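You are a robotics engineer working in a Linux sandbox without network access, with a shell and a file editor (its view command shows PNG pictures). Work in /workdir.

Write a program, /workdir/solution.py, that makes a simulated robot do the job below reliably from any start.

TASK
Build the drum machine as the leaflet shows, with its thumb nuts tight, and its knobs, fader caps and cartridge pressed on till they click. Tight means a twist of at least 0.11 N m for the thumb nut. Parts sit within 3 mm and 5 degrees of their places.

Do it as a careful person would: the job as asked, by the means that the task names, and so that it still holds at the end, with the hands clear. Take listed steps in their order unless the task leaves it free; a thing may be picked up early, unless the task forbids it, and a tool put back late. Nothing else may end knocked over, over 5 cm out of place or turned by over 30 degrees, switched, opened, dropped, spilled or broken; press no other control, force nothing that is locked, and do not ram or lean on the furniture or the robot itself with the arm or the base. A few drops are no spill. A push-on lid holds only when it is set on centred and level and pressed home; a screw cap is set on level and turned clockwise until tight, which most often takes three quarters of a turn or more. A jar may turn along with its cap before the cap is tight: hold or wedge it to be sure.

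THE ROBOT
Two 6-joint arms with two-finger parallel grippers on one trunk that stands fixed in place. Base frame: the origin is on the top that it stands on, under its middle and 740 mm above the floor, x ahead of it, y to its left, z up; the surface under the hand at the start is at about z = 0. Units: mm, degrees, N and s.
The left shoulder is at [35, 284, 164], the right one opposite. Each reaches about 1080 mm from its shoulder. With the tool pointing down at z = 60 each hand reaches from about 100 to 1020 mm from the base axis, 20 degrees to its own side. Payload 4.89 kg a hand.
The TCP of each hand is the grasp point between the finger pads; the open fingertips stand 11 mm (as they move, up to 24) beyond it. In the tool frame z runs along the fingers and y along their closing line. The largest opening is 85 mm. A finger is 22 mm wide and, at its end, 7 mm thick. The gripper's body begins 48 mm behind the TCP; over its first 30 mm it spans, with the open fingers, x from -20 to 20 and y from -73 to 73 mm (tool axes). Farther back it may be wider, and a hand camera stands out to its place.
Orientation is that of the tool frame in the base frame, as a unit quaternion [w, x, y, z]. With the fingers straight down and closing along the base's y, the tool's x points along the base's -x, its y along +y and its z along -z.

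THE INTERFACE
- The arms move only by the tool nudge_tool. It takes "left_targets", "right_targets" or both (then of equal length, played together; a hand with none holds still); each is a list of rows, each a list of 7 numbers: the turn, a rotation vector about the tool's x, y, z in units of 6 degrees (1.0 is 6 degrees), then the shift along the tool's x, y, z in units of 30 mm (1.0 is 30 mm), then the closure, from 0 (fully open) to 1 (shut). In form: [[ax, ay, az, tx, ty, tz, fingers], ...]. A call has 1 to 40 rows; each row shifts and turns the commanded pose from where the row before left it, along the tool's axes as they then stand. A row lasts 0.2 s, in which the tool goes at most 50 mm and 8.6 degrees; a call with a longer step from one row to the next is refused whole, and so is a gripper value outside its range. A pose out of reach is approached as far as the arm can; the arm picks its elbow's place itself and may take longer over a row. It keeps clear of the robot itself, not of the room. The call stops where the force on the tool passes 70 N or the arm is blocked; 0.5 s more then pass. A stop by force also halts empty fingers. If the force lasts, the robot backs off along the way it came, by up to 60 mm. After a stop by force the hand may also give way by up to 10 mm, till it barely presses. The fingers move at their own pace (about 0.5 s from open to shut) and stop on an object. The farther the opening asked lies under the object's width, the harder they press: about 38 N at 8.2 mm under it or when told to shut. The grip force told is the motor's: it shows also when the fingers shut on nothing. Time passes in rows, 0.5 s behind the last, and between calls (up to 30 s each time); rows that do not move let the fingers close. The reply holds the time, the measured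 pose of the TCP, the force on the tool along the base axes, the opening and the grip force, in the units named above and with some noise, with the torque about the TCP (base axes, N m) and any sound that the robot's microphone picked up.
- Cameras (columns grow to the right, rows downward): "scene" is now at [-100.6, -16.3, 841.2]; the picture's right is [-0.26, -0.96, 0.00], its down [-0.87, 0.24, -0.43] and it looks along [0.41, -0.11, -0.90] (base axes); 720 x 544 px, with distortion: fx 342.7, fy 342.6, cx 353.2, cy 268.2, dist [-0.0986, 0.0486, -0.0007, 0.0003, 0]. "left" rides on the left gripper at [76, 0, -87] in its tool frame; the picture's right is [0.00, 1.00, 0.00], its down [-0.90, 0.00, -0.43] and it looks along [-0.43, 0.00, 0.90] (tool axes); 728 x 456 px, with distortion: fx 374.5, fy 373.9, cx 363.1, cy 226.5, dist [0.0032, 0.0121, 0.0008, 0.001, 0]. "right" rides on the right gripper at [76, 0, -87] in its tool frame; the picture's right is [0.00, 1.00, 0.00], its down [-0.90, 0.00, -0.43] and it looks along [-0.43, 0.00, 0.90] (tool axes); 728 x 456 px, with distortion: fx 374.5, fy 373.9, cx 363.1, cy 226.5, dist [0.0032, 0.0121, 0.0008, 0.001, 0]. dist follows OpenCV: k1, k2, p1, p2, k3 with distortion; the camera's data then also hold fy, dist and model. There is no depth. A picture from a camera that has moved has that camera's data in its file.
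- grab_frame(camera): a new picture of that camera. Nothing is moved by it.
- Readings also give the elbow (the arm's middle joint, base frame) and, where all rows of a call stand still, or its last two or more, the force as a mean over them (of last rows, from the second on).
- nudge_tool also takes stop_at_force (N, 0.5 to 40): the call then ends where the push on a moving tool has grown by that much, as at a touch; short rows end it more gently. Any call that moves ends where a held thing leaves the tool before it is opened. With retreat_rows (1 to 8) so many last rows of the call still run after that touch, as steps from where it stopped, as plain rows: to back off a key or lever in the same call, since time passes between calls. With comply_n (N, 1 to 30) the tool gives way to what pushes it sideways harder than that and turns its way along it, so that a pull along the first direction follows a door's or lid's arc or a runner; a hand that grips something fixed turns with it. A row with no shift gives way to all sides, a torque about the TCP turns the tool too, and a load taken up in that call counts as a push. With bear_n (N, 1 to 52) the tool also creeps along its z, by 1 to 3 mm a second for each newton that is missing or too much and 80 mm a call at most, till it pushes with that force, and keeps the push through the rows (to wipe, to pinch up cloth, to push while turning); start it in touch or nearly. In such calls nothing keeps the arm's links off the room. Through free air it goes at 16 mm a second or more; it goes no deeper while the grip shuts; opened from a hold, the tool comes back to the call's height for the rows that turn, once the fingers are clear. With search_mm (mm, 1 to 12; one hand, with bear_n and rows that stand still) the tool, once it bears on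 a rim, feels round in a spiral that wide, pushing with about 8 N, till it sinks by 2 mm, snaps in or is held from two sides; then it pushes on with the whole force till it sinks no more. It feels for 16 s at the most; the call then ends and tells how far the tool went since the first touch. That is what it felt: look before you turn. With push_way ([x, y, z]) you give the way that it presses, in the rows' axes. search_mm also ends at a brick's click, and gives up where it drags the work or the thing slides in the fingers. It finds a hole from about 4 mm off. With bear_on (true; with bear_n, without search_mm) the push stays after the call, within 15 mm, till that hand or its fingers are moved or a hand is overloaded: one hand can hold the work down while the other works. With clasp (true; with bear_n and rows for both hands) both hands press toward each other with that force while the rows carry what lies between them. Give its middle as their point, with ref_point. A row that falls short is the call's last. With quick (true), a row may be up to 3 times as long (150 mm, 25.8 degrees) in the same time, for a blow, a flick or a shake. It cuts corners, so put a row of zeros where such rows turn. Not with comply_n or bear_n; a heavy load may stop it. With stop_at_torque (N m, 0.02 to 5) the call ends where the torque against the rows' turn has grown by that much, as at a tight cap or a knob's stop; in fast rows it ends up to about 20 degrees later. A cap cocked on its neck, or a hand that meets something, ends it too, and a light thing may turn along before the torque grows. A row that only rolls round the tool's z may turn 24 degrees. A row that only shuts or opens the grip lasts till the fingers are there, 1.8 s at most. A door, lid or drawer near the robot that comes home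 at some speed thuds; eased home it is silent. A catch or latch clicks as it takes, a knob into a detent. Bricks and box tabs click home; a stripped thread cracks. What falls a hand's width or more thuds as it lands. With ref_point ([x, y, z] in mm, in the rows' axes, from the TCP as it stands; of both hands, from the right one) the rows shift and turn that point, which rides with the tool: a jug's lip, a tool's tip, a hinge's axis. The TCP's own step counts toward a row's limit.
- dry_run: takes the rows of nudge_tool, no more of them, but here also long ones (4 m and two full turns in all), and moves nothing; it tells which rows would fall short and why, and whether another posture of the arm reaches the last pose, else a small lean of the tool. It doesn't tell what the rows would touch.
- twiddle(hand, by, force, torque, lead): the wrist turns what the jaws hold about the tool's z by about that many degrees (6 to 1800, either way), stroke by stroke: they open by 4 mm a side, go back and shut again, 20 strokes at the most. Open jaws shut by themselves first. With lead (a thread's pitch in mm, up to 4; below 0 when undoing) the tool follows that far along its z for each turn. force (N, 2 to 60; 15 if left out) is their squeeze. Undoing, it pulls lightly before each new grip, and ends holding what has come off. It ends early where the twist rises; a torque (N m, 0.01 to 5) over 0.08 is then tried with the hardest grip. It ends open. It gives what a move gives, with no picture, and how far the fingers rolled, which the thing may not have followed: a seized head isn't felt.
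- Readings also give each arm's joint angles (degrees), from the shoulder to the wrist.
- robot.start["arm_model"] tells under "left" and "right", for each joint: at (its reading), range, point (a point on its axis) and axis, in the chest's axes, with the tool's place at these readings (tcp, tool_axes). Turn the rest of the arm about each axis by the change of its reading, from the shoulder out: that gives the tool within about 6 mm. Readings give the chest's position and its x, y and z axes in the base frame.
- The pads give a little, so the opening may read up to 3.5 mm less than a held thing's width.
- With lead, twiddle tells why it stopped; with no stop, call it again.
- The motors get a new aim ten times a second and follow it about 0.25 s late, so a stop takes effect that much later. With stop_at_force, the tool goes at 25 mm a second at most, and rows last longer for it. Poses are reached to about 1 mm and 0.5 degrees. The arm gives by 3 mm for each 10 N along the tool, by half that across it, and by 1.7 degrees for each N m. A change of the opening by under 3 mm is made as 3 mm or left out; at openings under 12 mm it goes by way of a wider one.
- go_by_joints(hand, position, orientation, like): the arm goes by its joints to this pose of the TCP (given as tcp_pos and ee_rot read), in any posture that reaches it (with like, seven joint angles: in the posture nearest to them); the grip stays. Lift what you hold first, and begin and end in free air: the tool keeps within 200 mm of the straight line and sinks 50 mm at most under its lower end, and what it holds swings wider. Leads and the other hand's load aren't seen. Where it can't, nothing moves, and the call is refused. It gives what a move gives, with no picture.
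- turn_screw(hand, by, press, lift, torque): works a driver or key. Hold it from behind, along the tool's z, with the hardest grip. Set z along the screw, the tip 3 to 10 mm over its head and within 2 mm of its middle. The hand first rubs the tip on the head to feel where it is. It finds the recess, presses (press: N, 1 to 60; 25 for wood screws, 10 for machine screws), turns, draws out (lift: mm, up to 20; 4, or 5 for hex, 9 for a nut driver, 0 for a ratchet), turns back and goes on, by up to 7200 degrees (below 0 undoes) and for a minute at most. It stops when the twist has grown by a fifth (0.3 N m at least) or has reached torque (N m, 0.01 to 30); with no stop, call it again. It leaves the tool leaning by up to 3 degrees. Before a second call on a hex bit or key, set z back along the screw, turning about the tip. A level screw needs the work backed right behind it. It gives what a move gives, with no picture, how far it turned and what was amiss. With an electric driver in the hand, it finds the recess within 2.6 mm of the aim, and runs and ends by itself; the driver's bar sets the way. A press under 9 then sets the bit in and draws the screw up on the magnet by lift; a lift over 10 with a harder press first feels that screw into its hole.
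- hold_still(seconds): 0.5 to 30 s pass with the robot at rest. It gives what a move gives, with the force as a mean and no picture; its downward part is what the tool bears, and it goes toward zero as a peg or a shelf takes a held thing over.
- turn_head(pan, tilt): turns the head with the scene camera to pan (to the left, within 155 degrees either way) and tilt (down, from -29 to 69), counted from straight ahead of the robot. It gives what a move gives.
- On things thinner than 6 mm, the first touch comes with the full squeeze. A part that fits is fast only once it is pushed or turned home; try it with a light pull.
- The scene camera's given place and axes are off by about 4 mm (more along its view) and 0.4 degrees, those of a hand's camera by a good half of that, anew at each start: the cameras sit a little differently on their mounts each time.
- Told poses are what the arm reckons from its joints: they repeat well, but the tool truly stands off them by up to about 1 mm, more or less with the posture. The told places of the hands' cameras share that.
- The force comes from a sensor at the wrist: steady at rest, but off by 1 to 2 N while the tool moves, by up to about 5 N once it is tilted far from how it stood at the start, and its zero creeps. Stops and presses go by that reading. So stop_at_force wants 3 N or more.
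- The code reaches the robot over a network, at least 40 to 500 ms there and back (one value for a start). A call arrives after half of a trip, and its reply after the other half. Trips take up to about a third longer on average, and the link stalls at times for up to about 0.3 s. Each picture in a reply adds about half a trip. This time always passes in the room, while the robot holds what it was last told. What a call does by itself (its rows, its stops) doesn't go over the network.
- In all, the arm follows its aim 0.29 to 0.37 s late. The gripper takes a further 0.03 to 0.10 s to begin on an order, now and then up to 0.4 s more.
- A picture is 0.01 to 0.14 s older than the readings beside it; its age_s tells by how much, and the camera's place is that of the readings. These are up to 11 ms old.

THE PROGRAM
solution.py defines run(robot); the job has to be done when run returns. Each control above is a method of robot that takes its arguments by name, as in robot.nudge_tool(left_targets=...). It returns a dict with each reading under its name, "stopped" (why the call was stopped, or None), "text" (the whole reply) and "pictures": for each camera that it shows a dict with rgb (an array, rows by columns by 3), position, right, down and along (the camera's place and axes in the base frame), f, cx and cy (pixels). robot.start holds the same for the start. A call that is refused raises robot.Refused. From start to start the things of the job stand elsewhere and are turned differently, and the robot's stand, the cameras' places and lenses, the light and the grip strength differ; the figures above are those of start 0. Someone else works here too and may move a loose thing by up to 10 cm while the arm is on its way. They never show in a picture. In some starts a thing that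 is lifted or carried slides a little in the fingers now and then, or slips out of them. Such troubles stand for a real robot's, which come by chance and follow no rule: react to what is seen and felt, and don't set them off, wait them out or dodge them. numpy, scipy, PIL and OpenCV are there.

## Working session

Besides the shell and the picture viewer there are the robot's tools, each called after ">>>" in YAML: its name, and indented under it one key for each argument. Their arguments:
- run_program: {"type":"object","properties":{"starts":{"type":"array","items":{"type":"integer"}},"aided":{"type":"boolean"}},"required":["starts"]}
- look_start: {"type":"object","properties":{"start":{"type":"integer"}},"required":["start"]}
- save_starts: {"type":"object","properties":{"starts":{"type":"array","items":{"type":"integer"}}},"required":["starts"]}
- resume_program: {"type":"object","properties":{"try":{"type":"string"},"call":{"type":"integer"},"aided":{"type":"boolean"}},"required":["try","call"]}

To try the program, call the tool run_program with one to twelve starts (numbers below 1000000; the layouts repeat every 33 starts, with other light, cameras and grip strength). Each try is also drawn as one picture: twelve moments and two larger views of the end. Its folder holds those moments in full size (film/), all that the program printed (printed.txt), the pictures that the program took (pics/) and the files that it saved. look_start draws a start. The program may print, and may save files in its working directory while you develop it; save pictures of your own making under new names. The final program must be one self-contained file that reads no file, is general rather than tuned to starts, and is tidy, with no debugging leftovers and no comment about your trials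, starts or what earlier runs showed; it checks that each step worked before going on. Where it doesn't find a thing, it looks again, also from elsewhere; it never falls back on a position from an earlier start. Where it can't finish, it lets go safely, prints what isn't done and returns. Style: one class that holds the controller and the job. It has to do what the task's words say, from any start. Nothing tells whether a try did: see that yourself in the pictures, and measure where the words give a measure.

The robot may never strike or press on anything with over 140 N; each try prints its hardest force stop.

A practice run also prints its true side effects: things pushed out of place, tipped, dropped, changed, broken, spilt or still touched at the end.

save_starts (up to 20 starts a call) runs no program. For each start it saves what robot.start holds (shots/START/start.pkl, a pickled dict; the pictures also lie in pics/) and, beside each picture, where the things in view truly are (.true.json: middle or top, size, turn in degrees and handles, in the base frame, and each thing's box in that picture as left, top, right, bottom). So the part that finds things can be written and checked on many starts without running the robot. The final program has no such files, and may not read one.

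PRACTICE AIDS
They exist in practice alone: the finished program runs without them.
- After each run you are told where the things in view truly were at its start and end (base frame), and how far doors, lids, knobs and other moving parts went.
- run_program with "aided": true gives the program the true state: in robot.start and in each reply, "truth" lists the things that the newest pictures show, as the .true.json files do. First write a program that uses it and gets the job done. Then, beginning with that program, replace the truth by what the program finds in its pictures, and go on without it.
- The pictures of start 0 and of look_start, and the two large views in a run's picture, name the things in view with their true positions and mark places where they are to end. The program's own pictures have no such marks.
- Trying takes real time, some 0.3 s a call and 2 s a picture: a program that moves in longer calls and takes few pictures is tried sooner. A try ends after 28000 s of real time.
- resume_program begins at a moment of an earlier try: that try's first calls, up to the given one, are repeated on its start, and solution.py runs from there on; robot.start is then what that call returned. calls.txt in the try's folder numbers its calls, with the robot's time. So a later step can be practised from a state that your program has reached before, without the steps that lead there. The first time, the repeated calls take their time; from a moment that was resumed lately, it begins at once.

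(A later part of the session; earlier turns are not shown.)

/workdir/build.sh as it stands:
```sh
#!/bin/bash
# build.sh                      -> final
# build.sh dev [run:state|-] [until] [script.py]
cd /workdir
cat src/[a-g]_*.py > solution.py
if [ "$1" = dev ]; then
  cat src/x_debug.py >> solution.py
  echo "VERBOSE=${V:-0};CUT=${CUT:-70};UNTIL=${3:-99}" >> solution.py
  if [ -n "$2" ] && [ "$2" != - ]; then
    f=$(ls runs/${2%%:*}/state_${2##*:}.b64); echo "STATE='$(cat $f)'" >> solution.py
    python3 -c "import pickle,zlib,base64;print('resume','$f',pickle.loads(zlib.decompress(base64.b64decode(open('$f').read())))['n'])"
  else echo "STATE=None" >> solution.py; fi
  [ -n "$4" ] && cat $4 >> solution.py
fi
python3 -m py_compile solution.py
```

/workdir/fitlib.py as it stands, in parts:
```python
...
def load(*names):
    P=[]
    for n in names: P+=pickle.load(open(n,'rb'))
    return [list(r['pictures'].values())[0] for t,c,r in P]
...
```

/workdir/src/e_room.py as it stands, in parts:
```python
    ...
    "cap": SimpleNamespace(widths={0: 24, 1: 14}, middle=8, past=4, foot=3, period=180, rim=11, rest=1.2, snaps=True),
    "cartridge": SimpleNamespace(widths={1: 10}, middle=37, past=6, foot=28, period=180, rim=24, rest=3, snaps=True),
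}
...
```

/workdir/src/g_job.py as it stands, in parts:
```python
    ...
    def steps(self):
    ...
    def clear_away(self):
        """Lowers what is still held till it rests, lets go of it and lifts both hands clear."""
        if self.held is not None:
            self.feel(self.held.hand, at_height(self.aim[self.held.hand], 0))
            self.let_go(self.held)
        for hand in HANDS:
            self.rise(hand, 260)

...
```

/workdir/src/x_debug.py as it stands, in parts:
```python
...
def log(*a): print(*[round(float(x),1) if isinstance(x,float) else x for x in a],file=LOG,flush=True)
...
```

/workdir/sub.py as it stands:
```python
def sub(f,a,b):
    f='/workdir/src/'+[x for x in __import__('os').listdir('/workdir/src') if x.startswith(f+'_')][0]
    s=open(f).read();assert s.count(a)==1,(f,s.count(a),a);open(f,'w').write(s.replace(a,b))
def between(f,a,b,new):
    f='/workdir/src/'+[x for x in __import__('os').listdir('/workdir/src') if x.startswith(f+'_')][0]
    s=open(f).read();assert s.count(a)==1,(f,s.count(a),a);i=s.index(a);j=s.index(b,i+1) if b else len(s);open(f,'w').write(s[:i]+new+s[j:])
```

>>> run_program:
  starts: [172,178,179,103,154,158,152,115,118,174]

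```text
start 172: the program ran to its end; ended at 185 s after 91 calls; force stops 0; side effects: none; picture: runs/053_start172/film.png
truly, at the start (base frame, mm): drum machine case middle [325.0, -243.0, 25.0], turned -93.0 degrees; red pad middle [470.0, 163.0, 15.0], turned -109.0 degrees; red pad middle [52.0, 132.0, 15.0], turned -137.0 degrees; yellow pad middle [201.0, 154.0, 15.0], turned 156.0 degrees; yellow pad middle [177.0, 259.0, 15.0], turned -141.0 degrees; green pad middle [77.0, -124.0, 15.0], turned 155.0 degrees; green pad middle [142.0, -117.0, 15.0], turned 38.0 degrees; blue pad middle [265.0, 91.0, 15.0], turned 15.0 degrees; blue pad middle [474.0, -110.0, 15.0], turned -8.0 degrees; top panel middle [421.0, -595.0, 18.0], turned -68.0 degrees; thumb nut middle [136.0, -219.0, 8.0], turned -54.0 degrees; thumb nut middle [321.0, 159.0, 8.0], turned 177.0 degrees; thumb nut middle [492.0, 23.0, 8.0], turned 33.0 degrees; thumb nut middle [334.0, 47.0, 8.0], turned -51.0 degrees; red knob middle [557.0, 70.0, 9.0], turned -98.0 degrees; yellow knob middle [429.0, 76.0, 9.0], turned 113.0 degrees
truly, at the end (base frame, mm): drum machine case middle [325.0, -243.0, 25.0], turned -93.0 degrees; red pad middle [470.0, 163.0, 15.0], turned -109.0 degrees; red pad middle [52.0, 132.0, 15.0], turned -137.0 degrees; yellow pad middle [201.0, 154.0, 15.0], turned 156.0 degrees; yellow pad middle [177.0, 259.0, 15.0], turned -141.0 degrees; green pad middle [77.0, -124.0, 15.0], turned 155.0 degrees; green pad middle [142.0, -117.0, 15.0], turned 38.0 degrees; blue pad middle [265.0, 91.0, 15.0], turned 15.0 degrees; blue pad middle [474.0, -110.0, 15.0], turned -8.0 degrees; top panel middle [325.0, -243.0, 52.0], turned -93.0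 degrees; thumb nut middle [136.0, -219.0, 8.0], turned -54.0 degrees; thumb nut middle [321.0, 159.0, 8.0], turned 177.0 degrees; thumb nut middle [492.0, 23.0, 8.0], turned 33.0 degrees; thumb nut middle [334.0, 47.0, 8.0], turned -51.0 degrees; red knob middle [557.0, 70.0, 9.0], turned -98.0 degrees; yellow knob middle [429.0, 76.0, 9.0], turned 113.0 degrees

start 178: the program ran to its end; ended at 226 s after 90 calls; force stops 0; side effects: none; picture: runs/053_start178/film.png
truly, at the start (base frame, mm): drum machine case middle [306.0, -269.0, 25.0], turned -92.0 degrees; red pad middle [366.0, -61.0, 15.0], turned -8.0 degrees; red pad middle [173.0, 164.0, 15.0], turned 90.0 degrees; yellow pad middle [455.0, -49.0, 15.0], turned 13.0 degrees; yellow pad middle [399.0, 111.0, 15.0], turned -101.0 degrees; green pad middle [146.0, -95.0, 15.0], turned -136.0 degrees; green pad middle [449.0, -258.0, 15.0], turned 135.0 degrees; blue pad middle [487.0, -133.0, 15.0], turned -110.0 degrees; blue pad middle [539.0, 45.0, 15.0], turned 143.0 degrees; top panel middle [110.0, -708.0, 18.0], turned -90.0 degrees; thumb nut middle [121.0, -173.0, 8.0], turned 169.0 degrees; thumb nut middle [107.0, -34.0, 8.0], turned -130.0 degrees; thumb nut middle [156.0, -8.0, 8.0], turned 166.0 degrees; thumb nut middle [214.0, -19.0, 8.0], turned -19.0 degrees; red knob middle [603.0, -26.0, 9.0], turned 77.0 degrees; yellow knob middle [284.0, -69.0, 9.0], turned -176.0 degrees
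truly, at the end (base frame, mm): drum machine case middle [306.0, -269.0, 25.0], turned -92.0 degrees; red pad middle [366.0, -61.0, 15.0], turned -8.0 degrees; red pad middle [173.0, 164.0, 15.0], turned 90.0 degrees; yellow pad middle [455.0, -49.0, 15.0], turned 13.0 degrees; yellow pad middle [399.0, 111.0, 15.0], turned -101.0 degrees; green pad middle [146.0, -95.0, 15.0], turned -136.0 degrees; green pad middle [449.0, -258.0, 15.0], turned 135.0 degrees; blue pad middle [487.0, -133.0, 15.0], turned -110.0 degrees; blue pad middle [539.0, 45.0, 15.0], turned 143.0 degrees; top panel middle [305.0, -269.0, 52.0], turned -92.0 degrees; thumb nut middle [121.0, -173.0, 8.0], turned 169.0 degrees; thumb nut middle [107.0, -34.0, 8.0], turned -130.0 degrees; thumb nut middle [156.0, -8.0, 8.0], turned 166.0 degrees; thumb nut middle [214.0, -19.0, 8.0], turned -19.0 degrees; red knob middle [603.0, -26.0, 9.0], turned 77.0 degrees; yellow knob middle [284.0, -69.0, 9.0], turned -176.0 degrees

start 179: the program ran to its end; ended at 183 s after 91 calls; force stops 0; side effects: none; picture: runs/053_start179/film.png
truly, at the start (base frame, mm): drum machine case middle [305.0, -236.0, 25.0], turned -99.0 degrees; red pad middle [148.0, 203.0, 15.0], turned -48.0 degrees; red pad middle [132.0, 135.0, 15.0], turned 56.0 degrees; yellow pad middle [343.0, 184.0, 15.0], turned 98.0 degrees; yellow pad middle [293.0, 11.0, 15.0], turned 18.0 degrees; green pad middle [464.0, -90.0, 15.0], turned -117.0 degrees; green pad middle [53.0, -140.0, 15.0], turned 14.0 degrees; blue pad middle [198.0, 82.0, 15.0], turned -23.0 degrees; blue pad middle [559.0, 127.0, 15.0], turned 75.0 degrees; top panel middle [377.0, -619.0, 18.0], turned 162.0 degrees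; thumb nut middle [462.0, -27.0, 8.0], turned 131.0 degrees; thumb nut middle [447.0, 55.0, 8.0], turned -33.0 degrees; thumb nut middle [562.0, 60.0, 8.0], turned -125.0 degrees; thumb nut middle [373.0, -23.0, 8.0], turned -143.0 degrees; red knob middle [209.0, -22.0, 9.0], turned -87.0 degrees; yellow knob middle [475.0, 154.0, 9.0], turned -21.0 degrees
truly, at the end (base frame, mm): drum machine case middle [305.0, -236.0, 25.0], turned -99.0 degrees; red pad middle [148.0, 203.0, 15.0], turned -48.0 degrees; red pad middle [132.0, 135.0, 15.0], turned 56.0 degrees; yellow pad middle [343.0, 184.0, 15.0], turned 98.0 degrees; yellow pad middle [293.0, 11.0, 15.0], turned 18.0 degrees; green pad middle [464.0, -90.0, 15.0], turned -117.0 degrees; green pad middle [53.0, -140.0, 15.0], turned 14.0 degrees; blue pad middle [198.0, 82.0, 15.0], turned -23.0 degrees; blue pad middle [559.0, 127.0, 15.0], turned 75.0 degrees; top panel middle [306.0, -237.0, 52.0], turned -99.0 degrees; thumb nut middle [462.0, -27.0, 8.0], turned 131.0 degrees; thumb nut middle [447.0, 55.0, 8.0], turned -33.0 degrees; thumb nut middle [562.0, 60.0, 8.0], turned -125.0 degrees; thumb nut middle [373.0, -23.0, 8.0], turned -143.0 degrees; red knob middle [209.0, -22.0, 9.0], turned -87.0 degrees; yellow knob middle [475.0, 154.0, 9.0], turned -21.0 degrees

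start 103: the program ran to its end; ended at 212 s after 86 calls; force stops 0; side effects: none; picture: runs/053_start103/film.png
truly, at the start (base frame, mm): drum machine case middle [313.0, -250.0, 25.0], turned -90.0 degrees; red pad middle [76.0, -67.0, 15.0], turned 139.0 degrees; red pad middle [336.0, 153.0, 15.0], turned 153.0 degrees; yellow pad middle [355.0, 72.0, 15.0], turned -19.0 degrees; yellow pad middle [560.0, 81.0, 15.0], turned 27.0 degrees; green pad middle [135.0, 53.0, 15.0], turned 156.0 degrees; green pad middle [61.0, -178.0, 15.0], turned 78.0 degrees; blue pad middle [231.0, 27.0, 15.0], turned -128.0 degrees; blue pad middle [346.0, -30.0, 15.0], turned 75.0 degrees; top panel middle [297.0, -555.0, 18.0], turned 164.0 degrees; thumb nut middle [169.0, -237.0, 8.0], turned -98.0 degrees; thumb nut middle [105.0, 110.0, 8.0], turned -110.0 degrees; thumb nut middle [193.0, -184.0, 8.0], turned 123.0 degrees; thumb nut middle [492.0, -262.0, 8.0], turned 40.0 degrees; red knob middle [458.0, -44.0, 9.0], turned -9.0 degrees; yellow knob middle [505.0, 16.0, 9.0], turned 13.0 degrees
truly, at the end (base frame, mm): drum machine case middle [313.0, -250.0, 25.0], turned -90.0 degrees; red pad middle [76.0, -67.0, 15.0], turned 139.0 degrees; red pad middle [336.0, 153.0, 15.0], turned 153.0 degrees; yellow pad middle [355.0, 72.0, 15.0], turned -19.0 degrees; yellow pad middle [560.0, 81.0, 15.0], turned 27.0 degrees; green pad middle [135.0, 53.0, 15.0], turned 156.0 degrees; green pad middle [61.0, -178.0, 15.0], turned 78.0 degrees; blue pad middle [231.0, 27.0, 15.0], turned -128.0 degrees; blue pad middle [346.0, -30.0, 15.0], turned 75.0 degrees; top panel middle [313.0, -249.0, 52.0], turned -90.0 degrees; thumb nut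 middle [169.0, -237.0, 8.0], turned -98.0 degrees; thumb nut middle [105.0, 110.0, 8.0], turned -110.0 degrees; thumb nut middle [193.0, -184.0, 8.0], turned 123.0 degrees; thumb nut middle [492.0, -262.0, 8.0], turned 40.0 degrees; red knob middle [458.0, -44.0, 9.0], turned -9.0 degrees; yellow knob middle [505.0, 16.0, 9.0], turned 13.0 degrees

start 154: the program ran to its end; ended at 178 s after 85 calls; force stops 0; side effects: none; picture: runs/053_start154/film.png
truly, at the start (base frame, mm): drum machine case middle [318.0, -215.0, 25.0], turned -90.0 degrees; red pad middle [99.0, 234.0, 15.0], turned 149.0 degrees; red pad middle [139.0, -85.0, 15.0], turned 1.0 degrees; yellow pad middle [98.0, 139.0, 15.0], turned 67.0 degrees; yellow pad middle [423.0, 58.0, 15.0], turned 80.0 degrees; green pad middle [389.0, 222.0, 15.0], turned 23.0 degrees; green pad middle [327.0, 37.0, 15.0], turned -51.0 degrees; blue pad middle [575.0, 184.0, 15.0], turned -123.0 degrees; blue pad middle [304.0, 219.0, 15.0], turned 171.0 degrees; top panel middle [337.0, -585.0, 18.0], turned -42.0 degrees; thumb nut middle [495.0, -56.0, 8.0], turned -143.0 degrees; thumb nut middle [86.0, -89.0, 8.0], turned 81.0 degrees; thumb nut middle [414.0, -4.0, 8.0], turned 8.0 degrees; thumb nut middle [235.0, 176.0, 8.0], turned 48.0 degrees; red knob middle [435.0, -187.0, 9.0], turned 59.0 degrees; yellow knob middle [510.0, 167.0, 9.0], turned 48.0 degrees
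truly, at the end (base frame, mm): drum machine case middle [318.0, -215.0, 25.0], turned -90.0 degrees; red pad middle [99.0, 234.0, 15.0], turned 149.0 degrees; red pad middle [139.0, -85.0, 15.0], turned 1.0 degrees; yellow pad middle [98.0, 139.0, 15.0], turned 67.0 degrees; yellow pad middle [423.0, 58.0, 15.0], turned 80.0 degrees; green pad middle [389.0, 222.0, 15.0], turned 23.0 degrees; green pad middle [327.0, 37.0, 15.0], turned -51.0 degrees; blue pad middle [575.0, 184.0, 15.0], turned -123.0 degrees; blue pad middle [304.0, 219.0, 15.0], turned 171.0 degrees; top panel middle [317.0, -216.0, 52.0], turned -90.0 degrees; thumb nut middle [495.0, -56.0, 8.0], turned -143.0 degrees; thumb nut middle [86.0, -89.0, 8.0], turned 81.0 degrees; thumb nut middle [414.0, -4.0, 8.0], turned 8.0 degrees; thumb nut middle [235.0, 176.0, 8.0], turned 48.0 degrees; red knob middle [435.0, -187.0, 9.0], turned 59.0 degrees; yellow knob middle [510.0, 167.0, 9.0], turned 48.0 degrees

start 158: the program ran to its end; ended at 196 s after 95 calls; force stops 0; side effects: none; picture: runs/053_start158/film.png
truly, at the start (base frame, mm): drum machine case middle [322.0, -200.0, 25.0], turned -91.0 degrees; red pad middle [489.0, -123.0, 15.0], turned 106.0 degrees; red pad middle [279.0, 165.0, 15.0], turned -86.0 degrees; yellow pad middle [200.0, -208.0, 15.0], turned 174.0 degrees; yellow pad middle [121.0, -207.0, 15.0], turned 171.0 degrees; green pad middle [444.0, 162.0, 15.0], turned 70.0 degrees; green pad middle [316.0, 52.0, 15.0], turned 59.0 degrees; blue pad middle [405.0, 78.0, 15.0], turned -135.0 degrees; blue pad middle [337.0, 211.0, 15.0], turned 171.0 degrees; top panel middle [290.0, -571.0, 18.0], turned 24.0 degrees; thumb nut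 middle [380.0, 1.0, 8.0], turned 84.0 degrees; thumb nut middle [387.0, 134.0, 8.0], turned 112.0 degrees; thumb nut middle [199.0, 112.0, 8.0], turned -168.0 degrees; thumb nut middle [137.0, -60.0, 8.0], turned -108.0 degrees; red knob middle [136.0, 0.0, 9.0], turned -48.0 degrees; yellow knob middle [570.0, 108.0, 9.0], turned -93.0 degrees
truly, at the end (base frame, mm): drum machine case middle [322.0, -200.0, 25.0], turned -91.0 degrees; red pad middle [489.0, -123.0, 15.0], turned 106.0 degrees; red pad middle [279.0, 165.0, 15.0], turned -86.0 degrees; yellow pad middle [200.0, -208.0, 15.0], turned 174.0 degrees; yellow pad middle [121.0, -207.0, 15.0], turned 171.0 degrees; green pad middle [444.0, 162.0, 15.0], turned 70.0 degrees; green pad middle [316.0, 52.0, 15.0], turned 59.0 degrees; blue pad middle [405.0, 78.0, 15.0], turned -135.0 degrees; blue pad middle [337.0, 211.0, 15.0], turned 171.0 degrees; top panel middle [322.0, -201.0, 52.0], turned -90.0 degrees; thumb nut middle [380.0, 1.0, 8.0], turned 84.0 degrees; thumb nut middle [387.0, 134.0, 8.0], turned 112.0 degrees; thumb nut middle [199.0, 112.0, 8.0], turned -168.0 degrees; thumb nut middle [137.0, -60.0, 8.0], turned -108.0 degrees; red knob middle [136.0, 0.0, 9.0], turned -48.0 degrees; yellow knob middle [570.0, 108.0, 9.0], turned -93.0 degrees

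start 152: the program ran to its end; ended at 207 s after 89 calls; force stops 0; side effects: none; picture: runs/053_start152/film.png
truly, at the start (base frame, mm): drum machine case middle [313.0, -200.0, 25.0], turned -90.0 degrees; red pad middle [349.0, 168.0, 15.0], turned -136.0 degrees; red pad middle [187.0, -91.0, 15.0], turned -11.0 degrees; yellow pad middle [235.0, 9.0, 15.0], turned -10.0 degrees; yellow pad middle [45.0, 204.0, 15.0], turned -84.0 degrees; green pad middle [605.0, 107.0, 15.0], turned 162.0 degrees; green pad middle [474.0, -219.0, 15.0], turned -138.0 degrees; blue pad middle [249.0, 124.0, 15.0], turned -52.0 degrees; blue pad middle [164.0, 64.0, 15.0], turned 39.0 degrees; top panel middle [262.0, -564.0, 18.0], turned 92.0 degrees; thumb nut middle [445.0, 92.0, 8.0], turned -57.0 degrees; thumb nut middle [520.0, 179.0, 8.0], turned 144.0 degrees; thumb nut middle [349.0, 38.0, 8.0], turned 24.0 degrees; thumb nut middle [189.0, 0.0, 8.0], turned -13.0 degrees; red knob middle [133.0, -37.0, 9.0], turned -25.0 degrees; yellow knob middle [140.0, -217.0, 9.0], turned -158.0 degrees
truly, at the end (base frame, mm): drum machine case middle [313.0, -200.0, 25.0], turned -90.0 degrees; red pad middle [349.0, 168.0, 15.0], turned -136.0 degrees; red pad middle [187.0, -91.0, 15.0], turned -11.0 degrees; yellow pad middle [235.0, 9.0, 15.0], turned -10.0 degrees; yellow pad middle [45.0, 204.0, 15.0], turned -84.0 degrees; green pad middle [605.0, 107.0, 15.0], turned 162.0 degrees; green pad middle [474.0, -219.0, 15.0], turned -138.0 degrees; blue pad middle [249.0, 124.0, 15.0], turned -52.0 degrees; blue pad middle [164.0, 64.0, 15.0], turned 39.0 degrees; top panel middle [314.0, -200.0, 52.0], turned -90.0 degrees; thumb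 nut middle [445.0, 92.0, 8.0], turned -57.0 degrees; thumb nut middle [520.0, 179.0, 8.0], turned 144.0 degrees; thumb nut middle [349.0, 38.0, 8.0], turned 24.0 degrees; thumb nut middle [189.0, 0.0, 8.0], turned -13.0 degrees; red knob middle [133.0, -37.0, 9.0], turned -25.0 degrees; yellow knob middle [140.0, -217.0, 9.0], turned -158.0 degrees

start 115: the program ran to its end; ended at 182 s after 90 calls; force stops 0; side effects: none; picture: runs/053_start115/film.png
truly, at the start (base frame, mm): drum machine case middle [269.0, -122.0, 25.0], turned -85.0 degrees; red pad middle [468.0, 177.0, 15.0], turned 124.0 degrees; red pad middle [398.0, 120.0, 15.0], turned 68.0 degrees; yellow pad middle [-1.0, 131.0, 15.0], turned -75.0 degrees; yellow pad middle [95.0, 57.0, 15.0], turned -109.0 degrees; green pad middle [370.0, 186.0, 15.0], turned 81.0 degrees; green pad middle [117.0, -248.0, 15.0], turned 145.0 degrees; blue pad middle [334.0, 103.0, 15.0], turned 15.0 degrees; blue pad middle [119.0, -148.0, 15.0], turned -173.0 degrees; top panel middle [302.0, -478.0, 18.0], turned -100.0 degrees; thumb nut middle [418.0, -70.0, 8.0], turned 123.0 degrees; thumb nut middle [396.0, 48.0, 8.0], turned -32.0 degrees; thumb nut middle [220.0, 97.0, 8.0], turned 109.0 degrees; thumb nut middle [546.0, 180.0, 8.0], turned -131.0 degrees; red knob middle [376.0, 260.0, 9.0], turned -59.0 degrees; yellow knob middle [121.0, 229.0, 9.0], turned 164.0 degrees
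truly, at the end (base frame, mm): drum machine case middle [269.0, -122.0, 25.0], turned -85.0 degrees; red pad middle [468.0, 177.0, 15.0], turned 124.0 degrees; red pad middle [398.0, 120.0, 15.0], turned 68.0 degrees; yellow pad middle [-1.0, 131.0, 15.0], turned -75.0 degrees; yellow pad middle [95.0, 57.0, 15.0], turned -109.0 degrees; green pad middle [370.0, 186.0, 15.0], turned 81.0 degrees; green pad middle [117.0, -248.0, 15.0], turned 145.0 degrees; blue pad middle [334.0, 103.0, 15.0], turned 15.0 degrees; blue pad middle [119.0, -148.0, 15.0], turned -173.0 degrees; top panel middle [269.0, -121.0, 52.0], turned -85.0 degrees; thumb nut middle [418.0, -70.0, 8.0], turned 123.0 degrees; thumb nut middle [396.0, 48.0, 8.0], turned -32.0 degrees; thumb nut middle [220.0, 97.0, 8.0], turned 109.0 degrees; thumb nut middle [546.0, 180.0, 8.0], turned -131.0 degrees; red knob middle [376.0, 260.0, 9.0], turned -59.0 degrees; yellow knob middle [121.0, 229.0, 9.0], turned 164.0 degrees

start 118: the program ran to its end; ended at 186 s after 87 calls; force stops 0; side effects: none; picture: runs/053_start118/film.png
truly, at the start (base frame, mm): drum machine case middle [194.0, -162.0, 25.0], turned 8.0 degrees; red pad middle [318.0, 299.0, 15.0], turned 6.0 degrees; red pad middle [316.0, -2.0, 15.0], turned 7.0 degrees; yellow pad middle [392.0, 125.0, 15.0], turned 137.0 degrees; green pad middle [377.0, 245.0, 15.0], turned -132.0 degrees; green pad middle [470.0, -121.0, 15.0], turned 175.0 degrees; blue pad middle [571.0, 206.0, 15.0], turned 52.0 degrees; top panel middle [322.0, -427.0, 18.0], turned -12.0 degrees; thumb nut middle [434.0, 2.0, 8.0], turned 125.0 degrees; thumb nut middle [175.0, 168.0, 8.0], turned -127.0 degrees; thumb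 nut middle [288.0, 166.0, 8.0], turned -36.0 degrees; thumb nut middle [225.0, 306.0, 8.0], turned -19.0 degrees; red knob middle [417.0, -132.0, 9.0], turned 120.0 degrees; yellow knob middle [496.0, 101.0, 9.0], turned -130.0 degrees; green knob middle [325.0, 114.0, 9.0], turned 73.0 degrees; blue knob middle [37.0, 129.0, 9.0], turned -160.0 degrees
truly, at the end (base frame, mm): drum machine case middle [194.0, -162.0, 25.0], turned 8.0 degrees; red pad middle [318.0, 299.0, 15.0], turned 6.0 degrees; red pad middle [316.0, -2.0, 15.0], turned 7.0 degrees; yellow pad middle [392.0, 125.0, 15.0], turned 137.0 degrees; yellow pad middle [97.0, 282.0, 15.0], turned 105.0 degrees; green pad middle [377.0, 245.0, 15.0], turned -132.0 degrees; green pad middle [470.0, -121.0, 15.0], turned 175.0 degrees; blue pad middle [571.0, 206.0, 15.0], turned 52.0 degrees; blue pad middle [164.0, 294.0, 15.0], turned 106.0 degrees; top panel middle [195.0, -163.0, 52.0], turned 8.0 degrees; thumb nut middle [434.0, 2.0, 8.0], turned 125.0 degrees; thumb nut middle [175.0, 168.0, 8.0], turned -127.0 degrees; thumb nut middle [288.0, 166.0, 8.0], turned -36.0 degrees; thumb nut middle [225.0, 306.0, 8.0], turned -19.0 degrees; red knob middle [417.0, -132.0, 9.0], turned 120.0 degrees; yellow knob middle [496.0, 101.0, 9.0], turned -130.0 degrees

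start 174: the program ran to its end; ended at 185 s after 88 calls; force stops 0; side effects: none; picture: runs/053_start174/film.png
truly, at the start (base frame, mm): drum machine case middle [324.0, -215.0, 25.0], turned -91.0 degrees; red pad middle [261.0, 26.0, 15.0], turned 135.0 degrees; red pad middle [73.0, -101.0, 15.0], turned -83.0 degrees; yellow pad middle [99.0, 51.0, 15.0], turned 109.0 degrees; yellow pad middle [360.0, 193.0, 15.0], turned -153.0 degrees; green pad middle [461.0, 158.0, 15.0], turned -96.0 degrees; green pad middle [127.0, -87.0, 15.0], turned 87.0 degrees; blue pad middle [218.0, 212.0, 15.0], turned -79.0 degrees; blue pad middle [531.0, 219.0, 15.0], turned -33.0 degrees; top panel middle [302.0, -562.0, 18.0], turned -150.0 degrees; thumb nut middle [355.0, 74.0, 8.0], turned 122.0 degrees; thumb nut middle [526.0, 35.0, 8.0], turned 144.0 degrees; thumb nut middle [476.0, -6.0, 8.0], turned -159.0 degrees; thumb nut middle [427.0, 102.0, 8.0], turned 13.0 degrees; red knob middle [131.0, 131.0, 9.0], turned 39.0 degrees; yellow knob middle [568.0, 37.0, 9.0], turned 90.0 degrees
truly, at the end (base frame, mm): drum machine case middle [324.0, -215.0, 25.0], turned -91.0 degrees; red pad middle [261.0, 26.0, 15.0], turned 135.0 degrees; red pad middle [73.0, -101.0, 15.0], turned -83.0 degrees; yellow pad middle [99.0, 51.0, 15.0], turned 109.0 degrees; yellow pad middle [360.0, 193.0, 15.0], turned -153.0 degrees; green pad middle [461.0, 158.0, 15.0], turned -96.0 degrees; green pad middle [127.0, -87.0, 15.0], turned 87.0 degrees; blue pad middle [218.0, 212.0, 15.0], turned -79.0 degrees; blue pad middle [531.0, 219.0, 15.0], turned -33.0 degrees; top panel middle [323.0, -215.0, 52.0], turned -91.0 degrees; thumb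 nut middle [355.0, 74.0, 8.0], turned 122.0 degrees; thumb nut middle [526.0, 35.0, 8.0], turned 144.0 degrees; thumb nut middle [476.0, -6.0, 8.0], turned -159.0 degrees; thumb nut middle [427.0, 102.0, 8.0], turned 13.0 degrees; red knob middle [131.0, 131.0, 9.0], turned 39.0 degrees; yellow knob middle [568.0, 37.0, 9.0], turned 90.0 degrees
```

```bash
cd /workdir && cat > res.py <<'E'
import glob,re,numpy as np,pickle,sys
np.set_printoptions(suppress=True,precision=1,linewidth=200)
def vec(s): return np.array(s.replace(',',' ').split(),float)
for f in sorted(glob.glob(f'runs/{sys.argv[1]}_*/log.txt')):
    L=open(f).read().split('\n');held=None
    for i,l in enumerate(L):
        m=re.match(r'  held #(\d+) \w+ \[(.*?)\] \[(.*?)\]',l)
        if m: held=m
        m=re.match(r'  !?insert #\d+ cartridge (\w+) \[(.*?)\](.*)case \[(.*?)\]',l)
        if m:
            d=vec(m[2]);c=vec(m[4]);a=np.radians(c[3]);R=np.array([[np.cos(a),np.sin(a)],[-np.sin(a),np.cos(a)]])
            T=pickle.load(open(f.replace('log.txt','v%04d.pkl'%int(held[1])),'rb'))['tool'];side=np.sign(T[0,0]*np.cos(a)+T[1,0]*np.sin(a))
            print(f[5:17],m[1],m[3],'side',side,'case',R@d[:2],'z',d[2],'held',vec(held[2]),vec(held[3]),L[i-1][-90:])
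        if 'fast #' in l and 'cartridge' in l or l.startswith('  !') and 'insert' not in l: print('          ',l[:160])
E
python res.py 053
```

```text
             !case #35 True [ 315.7 -247.7    4.4   -0.1    0.1  -90.1] [ 312.9 -249.7   -0.2   -0.     0.   -90.1]
053_start103 True  snap  side -1.0 case [-0.1  1. ] z -0.1 held [-0.8  0.1  0.3] [-0.  -0.3  0. ]  and be {'he right tool went since the first touch': '[0.1, 0.0, -11.6]', 'heard': 'snap'}
             fast #84 cartridge True 0.0 snap
053_start115 True  snap  side 1.0 case [ 0.4 -0.6] z -0.1 held [-0.6 -0.1  0.1] [ 0.1  0.1 -0. ] nd bea {'the left tool went since the first touch': '[0.2, -0.2, -12.4]', 'heard': 'snap'}
             fast #88 cartridge True 0.1 snap
053_start118 True  snap  side -1.0 case [-0.9  0.3] z 0.0 held [-0.8  0.2 -0.2] [-0.  -0.6  0. ] and be {'he right tool went since the first touch': '[-0.5, 0.3, -12.6]', 'heard': 'snap'}
             fast #85 cartridge True 0.2 snap
053_start152 True  snap  side 1.0 case [-1.7  0.5] z -0.0 held [-0.3  0.3  0.3] [-0.   0.1  0. ] and bea {'the left tool went since the first touch': '[0.0, 1.7, -18.1]', 'heard': 'snap'}
             fast #87 cartridge True 0.4 snap
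053_start154 True  snap  side 1.0 case [-0.8  0.4] z -0.1 held [-0.5  0.2  0.4] [-0.  -0.1  0. ]  and be {'he right tool went since the first touch': '[0.3, 0.6, -11.7]', 'heard': 'snap'}
             fast #83 cartridge True 0.4 snap
053_start158 True    side -1.0 case [ 1.3 -1.4] z 4.0 held [-0.8  0.   0.1] [ 0.  -0.4  0. ] t hand): it sank and be {'he right tool went since the first touch': '[-1.4, -2.0, -2.2]'}
             fast #93 cartridge True -0.3 snap
053_start172 True  snap  side -1.0 case [-0.9  0.6] z 0.7 held [-0.8  0.2  1.4] [-0.  -0.8  0. ]  and be {'he right tool went since the first touch': '[0.5, 0.2, -11.9]', 'heard': 'snap'}
             fast #89 cartridge True 0.2 snap
053_start174 True  snap  side 1.0 case [-1.6  1.4] z -0.2 held [-0.2 -0.   1.5] [ 0.1  0.3 -0. ]  and be {'he right tool went since the first touch': '[0.6, 0.7, -13.4]', 'heard': 'snap'}
             fast #86 cartridge True 0.2 snap
             !scout #34 right [ 300.  -710.5  -90. ]
053_start178 True  snap  side 1.0 case [-0.3  0.7] z 0.2 held [-0.9 -0.1  0.3] [ 0.  -0.4 -0. ]  and be {'he right tool went since the first touch': '[0.4, 0.0, -11.5]', 'heard': 'snap'}
             fast #88 cartridge True -0.0 snap
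053_start179 True  snap  side 1.0 case [-0.7 -1.2] z 0.2 held [-0.4 -0.   0. ] [-0.   0.1 -0. ] and be {'he right tool went since the first touch': '[-0.8, 0.4, -12.8]', 'heard': 'snap'}
             fast #89 cartridge True 1.0 snap
```

```bash
cd /workdir && sed -n '/== 20/,$p' runs/053_start158/log.txt | cut -c1-250 | tail -24;  sed -n '/== 20/,$p' runs/049_start154/log.txt | cut -c1-250 | tail -20
```

```text
   .75 nudge r {'stop_at_force': 6.01} [370.7, -283.7, 104.8] F [0.0, -0.1, -0.5] w 10.1  
   .76 nudge r  [370.7, -283.7, 104.9] F [-0.1, -0.3, -0.5] w 10.1  
   .77 nudge r  [371.9, -284.2, 104.9] F [-0.2, -0.1, -0.4] w 10.1  
   .78 nudge r  [371.0, -283.8, 105.2] F [0.5, -0.3, -0.6] w 10.1  
   .79 nudge r {'stop_at_force': 5.01} [371.4, -283.2, 81.9] F [-0.4, 0.1, -0.4] w 10.1 stopped in row 7 (right hand):  changed 
   .80 nudge r {'stop_at_force': 5.01} [371.4, -283.1, 79.1] F [0.5, 0.2, -3.7] w 10.1 stopped in row 3 (right hand):  changed 
   .81 nudge r {'stop_at_force': 5.01} [371.1, -283.2, 78.9] F [0.0, 0.0, -3.1] w 10.1 stopped in row 2 (right hand):  changed 
   .82 nudge r {'bear_n': 25, 'search_mm': 3} [369.8, -285.1, 72.5] F [-0.2, -0.1, 0.2] w 10.1 stopped in row 6 (right hand): it sank and be {'he right tool went since the first touch': '[-1.4, -2.0, -2.2]'}
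  insert #82 cartridge True [-1.4 -1.3  4. ]  case [ 321.9 -201.1    0.4  -90.2]
   .83 nudge r  [369.8, -285.1, 72.4] F [0.3, 0.3, -1.2] w 15.6  
   .84 nudge r  [369.8, -285.1, 72.4] F [0.2, 0.1, -1.2] w 15.6  
   .85 nudge r  [370.7, -285.6, 103.9] F [0.6, 0.3, -0.6] w 15.6  
   .86 nudge r  [371.2, -284.7, 103.8] F [0.5, -0.1, -1.4] w 0.0  
   .87 nudge r {'stop_at_force': 4.11} [371.4, -285.4, 87.7] F [0.2, 0.1, 1.0] w 0.0 stopped in row 6 (right hand):  changed 
   .88 nudge r {'stop_at_force': 4.11} [371.2, -285.3, 87.7] F [-0.4, 0.5, 0.7] w 0.0 stopped in row 2 (right hand):  changed 
   .89 nudge r {'bear_n': 32} [373.0, -284.1, 83.4] F [-4.0, 2.8, 33.0] w 0.0  {'heard': 'snap'}
   .90 nudge r  [369.0, -286.7, 93.2] F [0.9, 0.3, -0.7] w 0.0  
   .91 nudge r  [368.9, -286.7, 93.2] F [0.6, 0.4, -0.5] w 0.0  
   .92 nudge r  [368.9, -286.7, 93.2] F [0.6, 0.4, -0.6] w 0.0  
   .93 nudge r {'stop_at_force': 4.11} [370.8, -285.3, 83.9] F [-0.1, 0.1, 0.2] w 0.0 stopped in row 5 (right hand):  changed 
  fast #93 cartridge True -0.3 snap
   .94 nudge r  [371.1, -285.1, 140.1] F [-0.4, 0.0, -1.2] w 0.0  
   .95 nudge r  [370.4, -285.3, 260.1] F [0.0, 0.3, -0.9] w 0.0  
END #95 t=196
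   .485 nudge l  [366.6, -298.1, 103.7] F [-1.3, 0.2, -1.1] w 10.0  
   .486 nudge l {'stop_at_force': 5.01} [366.3, -297.7, 87.0] F [-0.8, 2.2, -1.1] w 10.0 stopped in row 6 (left hand):  changed  
   .487 nudge l {'stop_at_force': 5.01} [366.4, -297.3, 86.2] F [-0.7, 3.3, -1.2] w 10.0 stopped in row 3 (left hand):  changed  
   .488 nudge l {'bear_n': 25, 'search_mm': 3} [367.1, -293.2, 70.6] F [0.1, 0.7, -0.1] w 10.0 stopped in row 6 (left hand): it sank and bea {'the left tool went since the first touch': '[0.6, 4.3, -15.8]'}
  insert #488 cartridge True [0.1 5.  2.7]  case [ 315.6 -215.1    0.1  -89.1]
   .489 nudge l  [367.1, -293.3, 70.6] F [-0.7, 0.2, -0.9] w 16.0  
   .490 nudge l  [367.1, -293.3, 70.6] F [-0.8, 0.3, -0.8] w 16.0  
   .491 nudge l  [367.0, -296.5, 103.8] F [-1.1, 0.1, -0.9] w 16.0  
   .492 nudge l  [366.9, -296.5, 103.8] F [-1.0, 0.0, -1.1] w 0.0  
   .493 nudge l {'stop_at_force': 4.13} [367.6, -297.0, 89.6] F [-0.3, 0.2, 0.3] w 0.0 stopped in row 5 (left hand):  changed  
   .494 nudge l {'stop_at_force': 4.13} [367.2, -297.1, 89.6] F [-1.1, 0.1, 0.0] w 0.0 stopped in row 2 (left hand):  changed  
   .495 nudge l {'bear_n': 32} [367.8, -298.9, 83.8] F [-2.2, 0.4, 28.7] w 0.0  {'heard': 'snap'}
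   .496 nudge l  [365.6, -295.7, 88.3] F [-0.7, 0.4, -0.7] w 0.0  
   .497 nudge l  [365.7, -295.7, 88.3] F [-0.8, 0.4, -0.8] w 0.0  
   .498 nudge l  [365.7, -295.7, 88.3] F [-0.8, 0.3, -0.8] w 0.0  
   .499 nudge l {'stop_at_force': 4.13} [366.5, -295.5, 84.5] F [-0.5, 0.0, 0.2] w 0.0 stopped in row 3 (left hand):  changed  
  fast #499 cartridge True 0.5 snap
   .500 nudge l  [366.5, -295.6, 140.2] F [-0.7, 0.1, -1.4] w 0.0  
   .501 nudge l  [366.2, -295.1, 259.9] F [-0.5, 0.7, -1.2] w 0.0  
END #501 t=1571
```

```bash
cd /workdir && python - <<'E'
from sub import *
sub('e','period=180, rim=24, rest=3, snaps=True','period=180, rim=24, rest=6, snaps=True')
E
cat > /tmp/only_cart.py <<'E'
def script(s):
    base=s.insert;count=[0]
    def insert(plan,aside):
        count[0]+=1
        wrong=(4.5,6,-4,3.5,5)[int(abs(s.robot.start['left_tcp_pos'][0])*10)%5] if count[0]==1 else 0
        log('  !aim off by',wrong)
        r=base(plan,aside+wrong);log('  !why',s.reading['stopped']);return r
    s.insert=insert
    for name,f in s.steps():
        if name in ('survey','panel','cartridge'): f()
    s.clear_away()
E
./build.sh dev - 99 /tmp/only_cart.py
```

```text
(no output)
```

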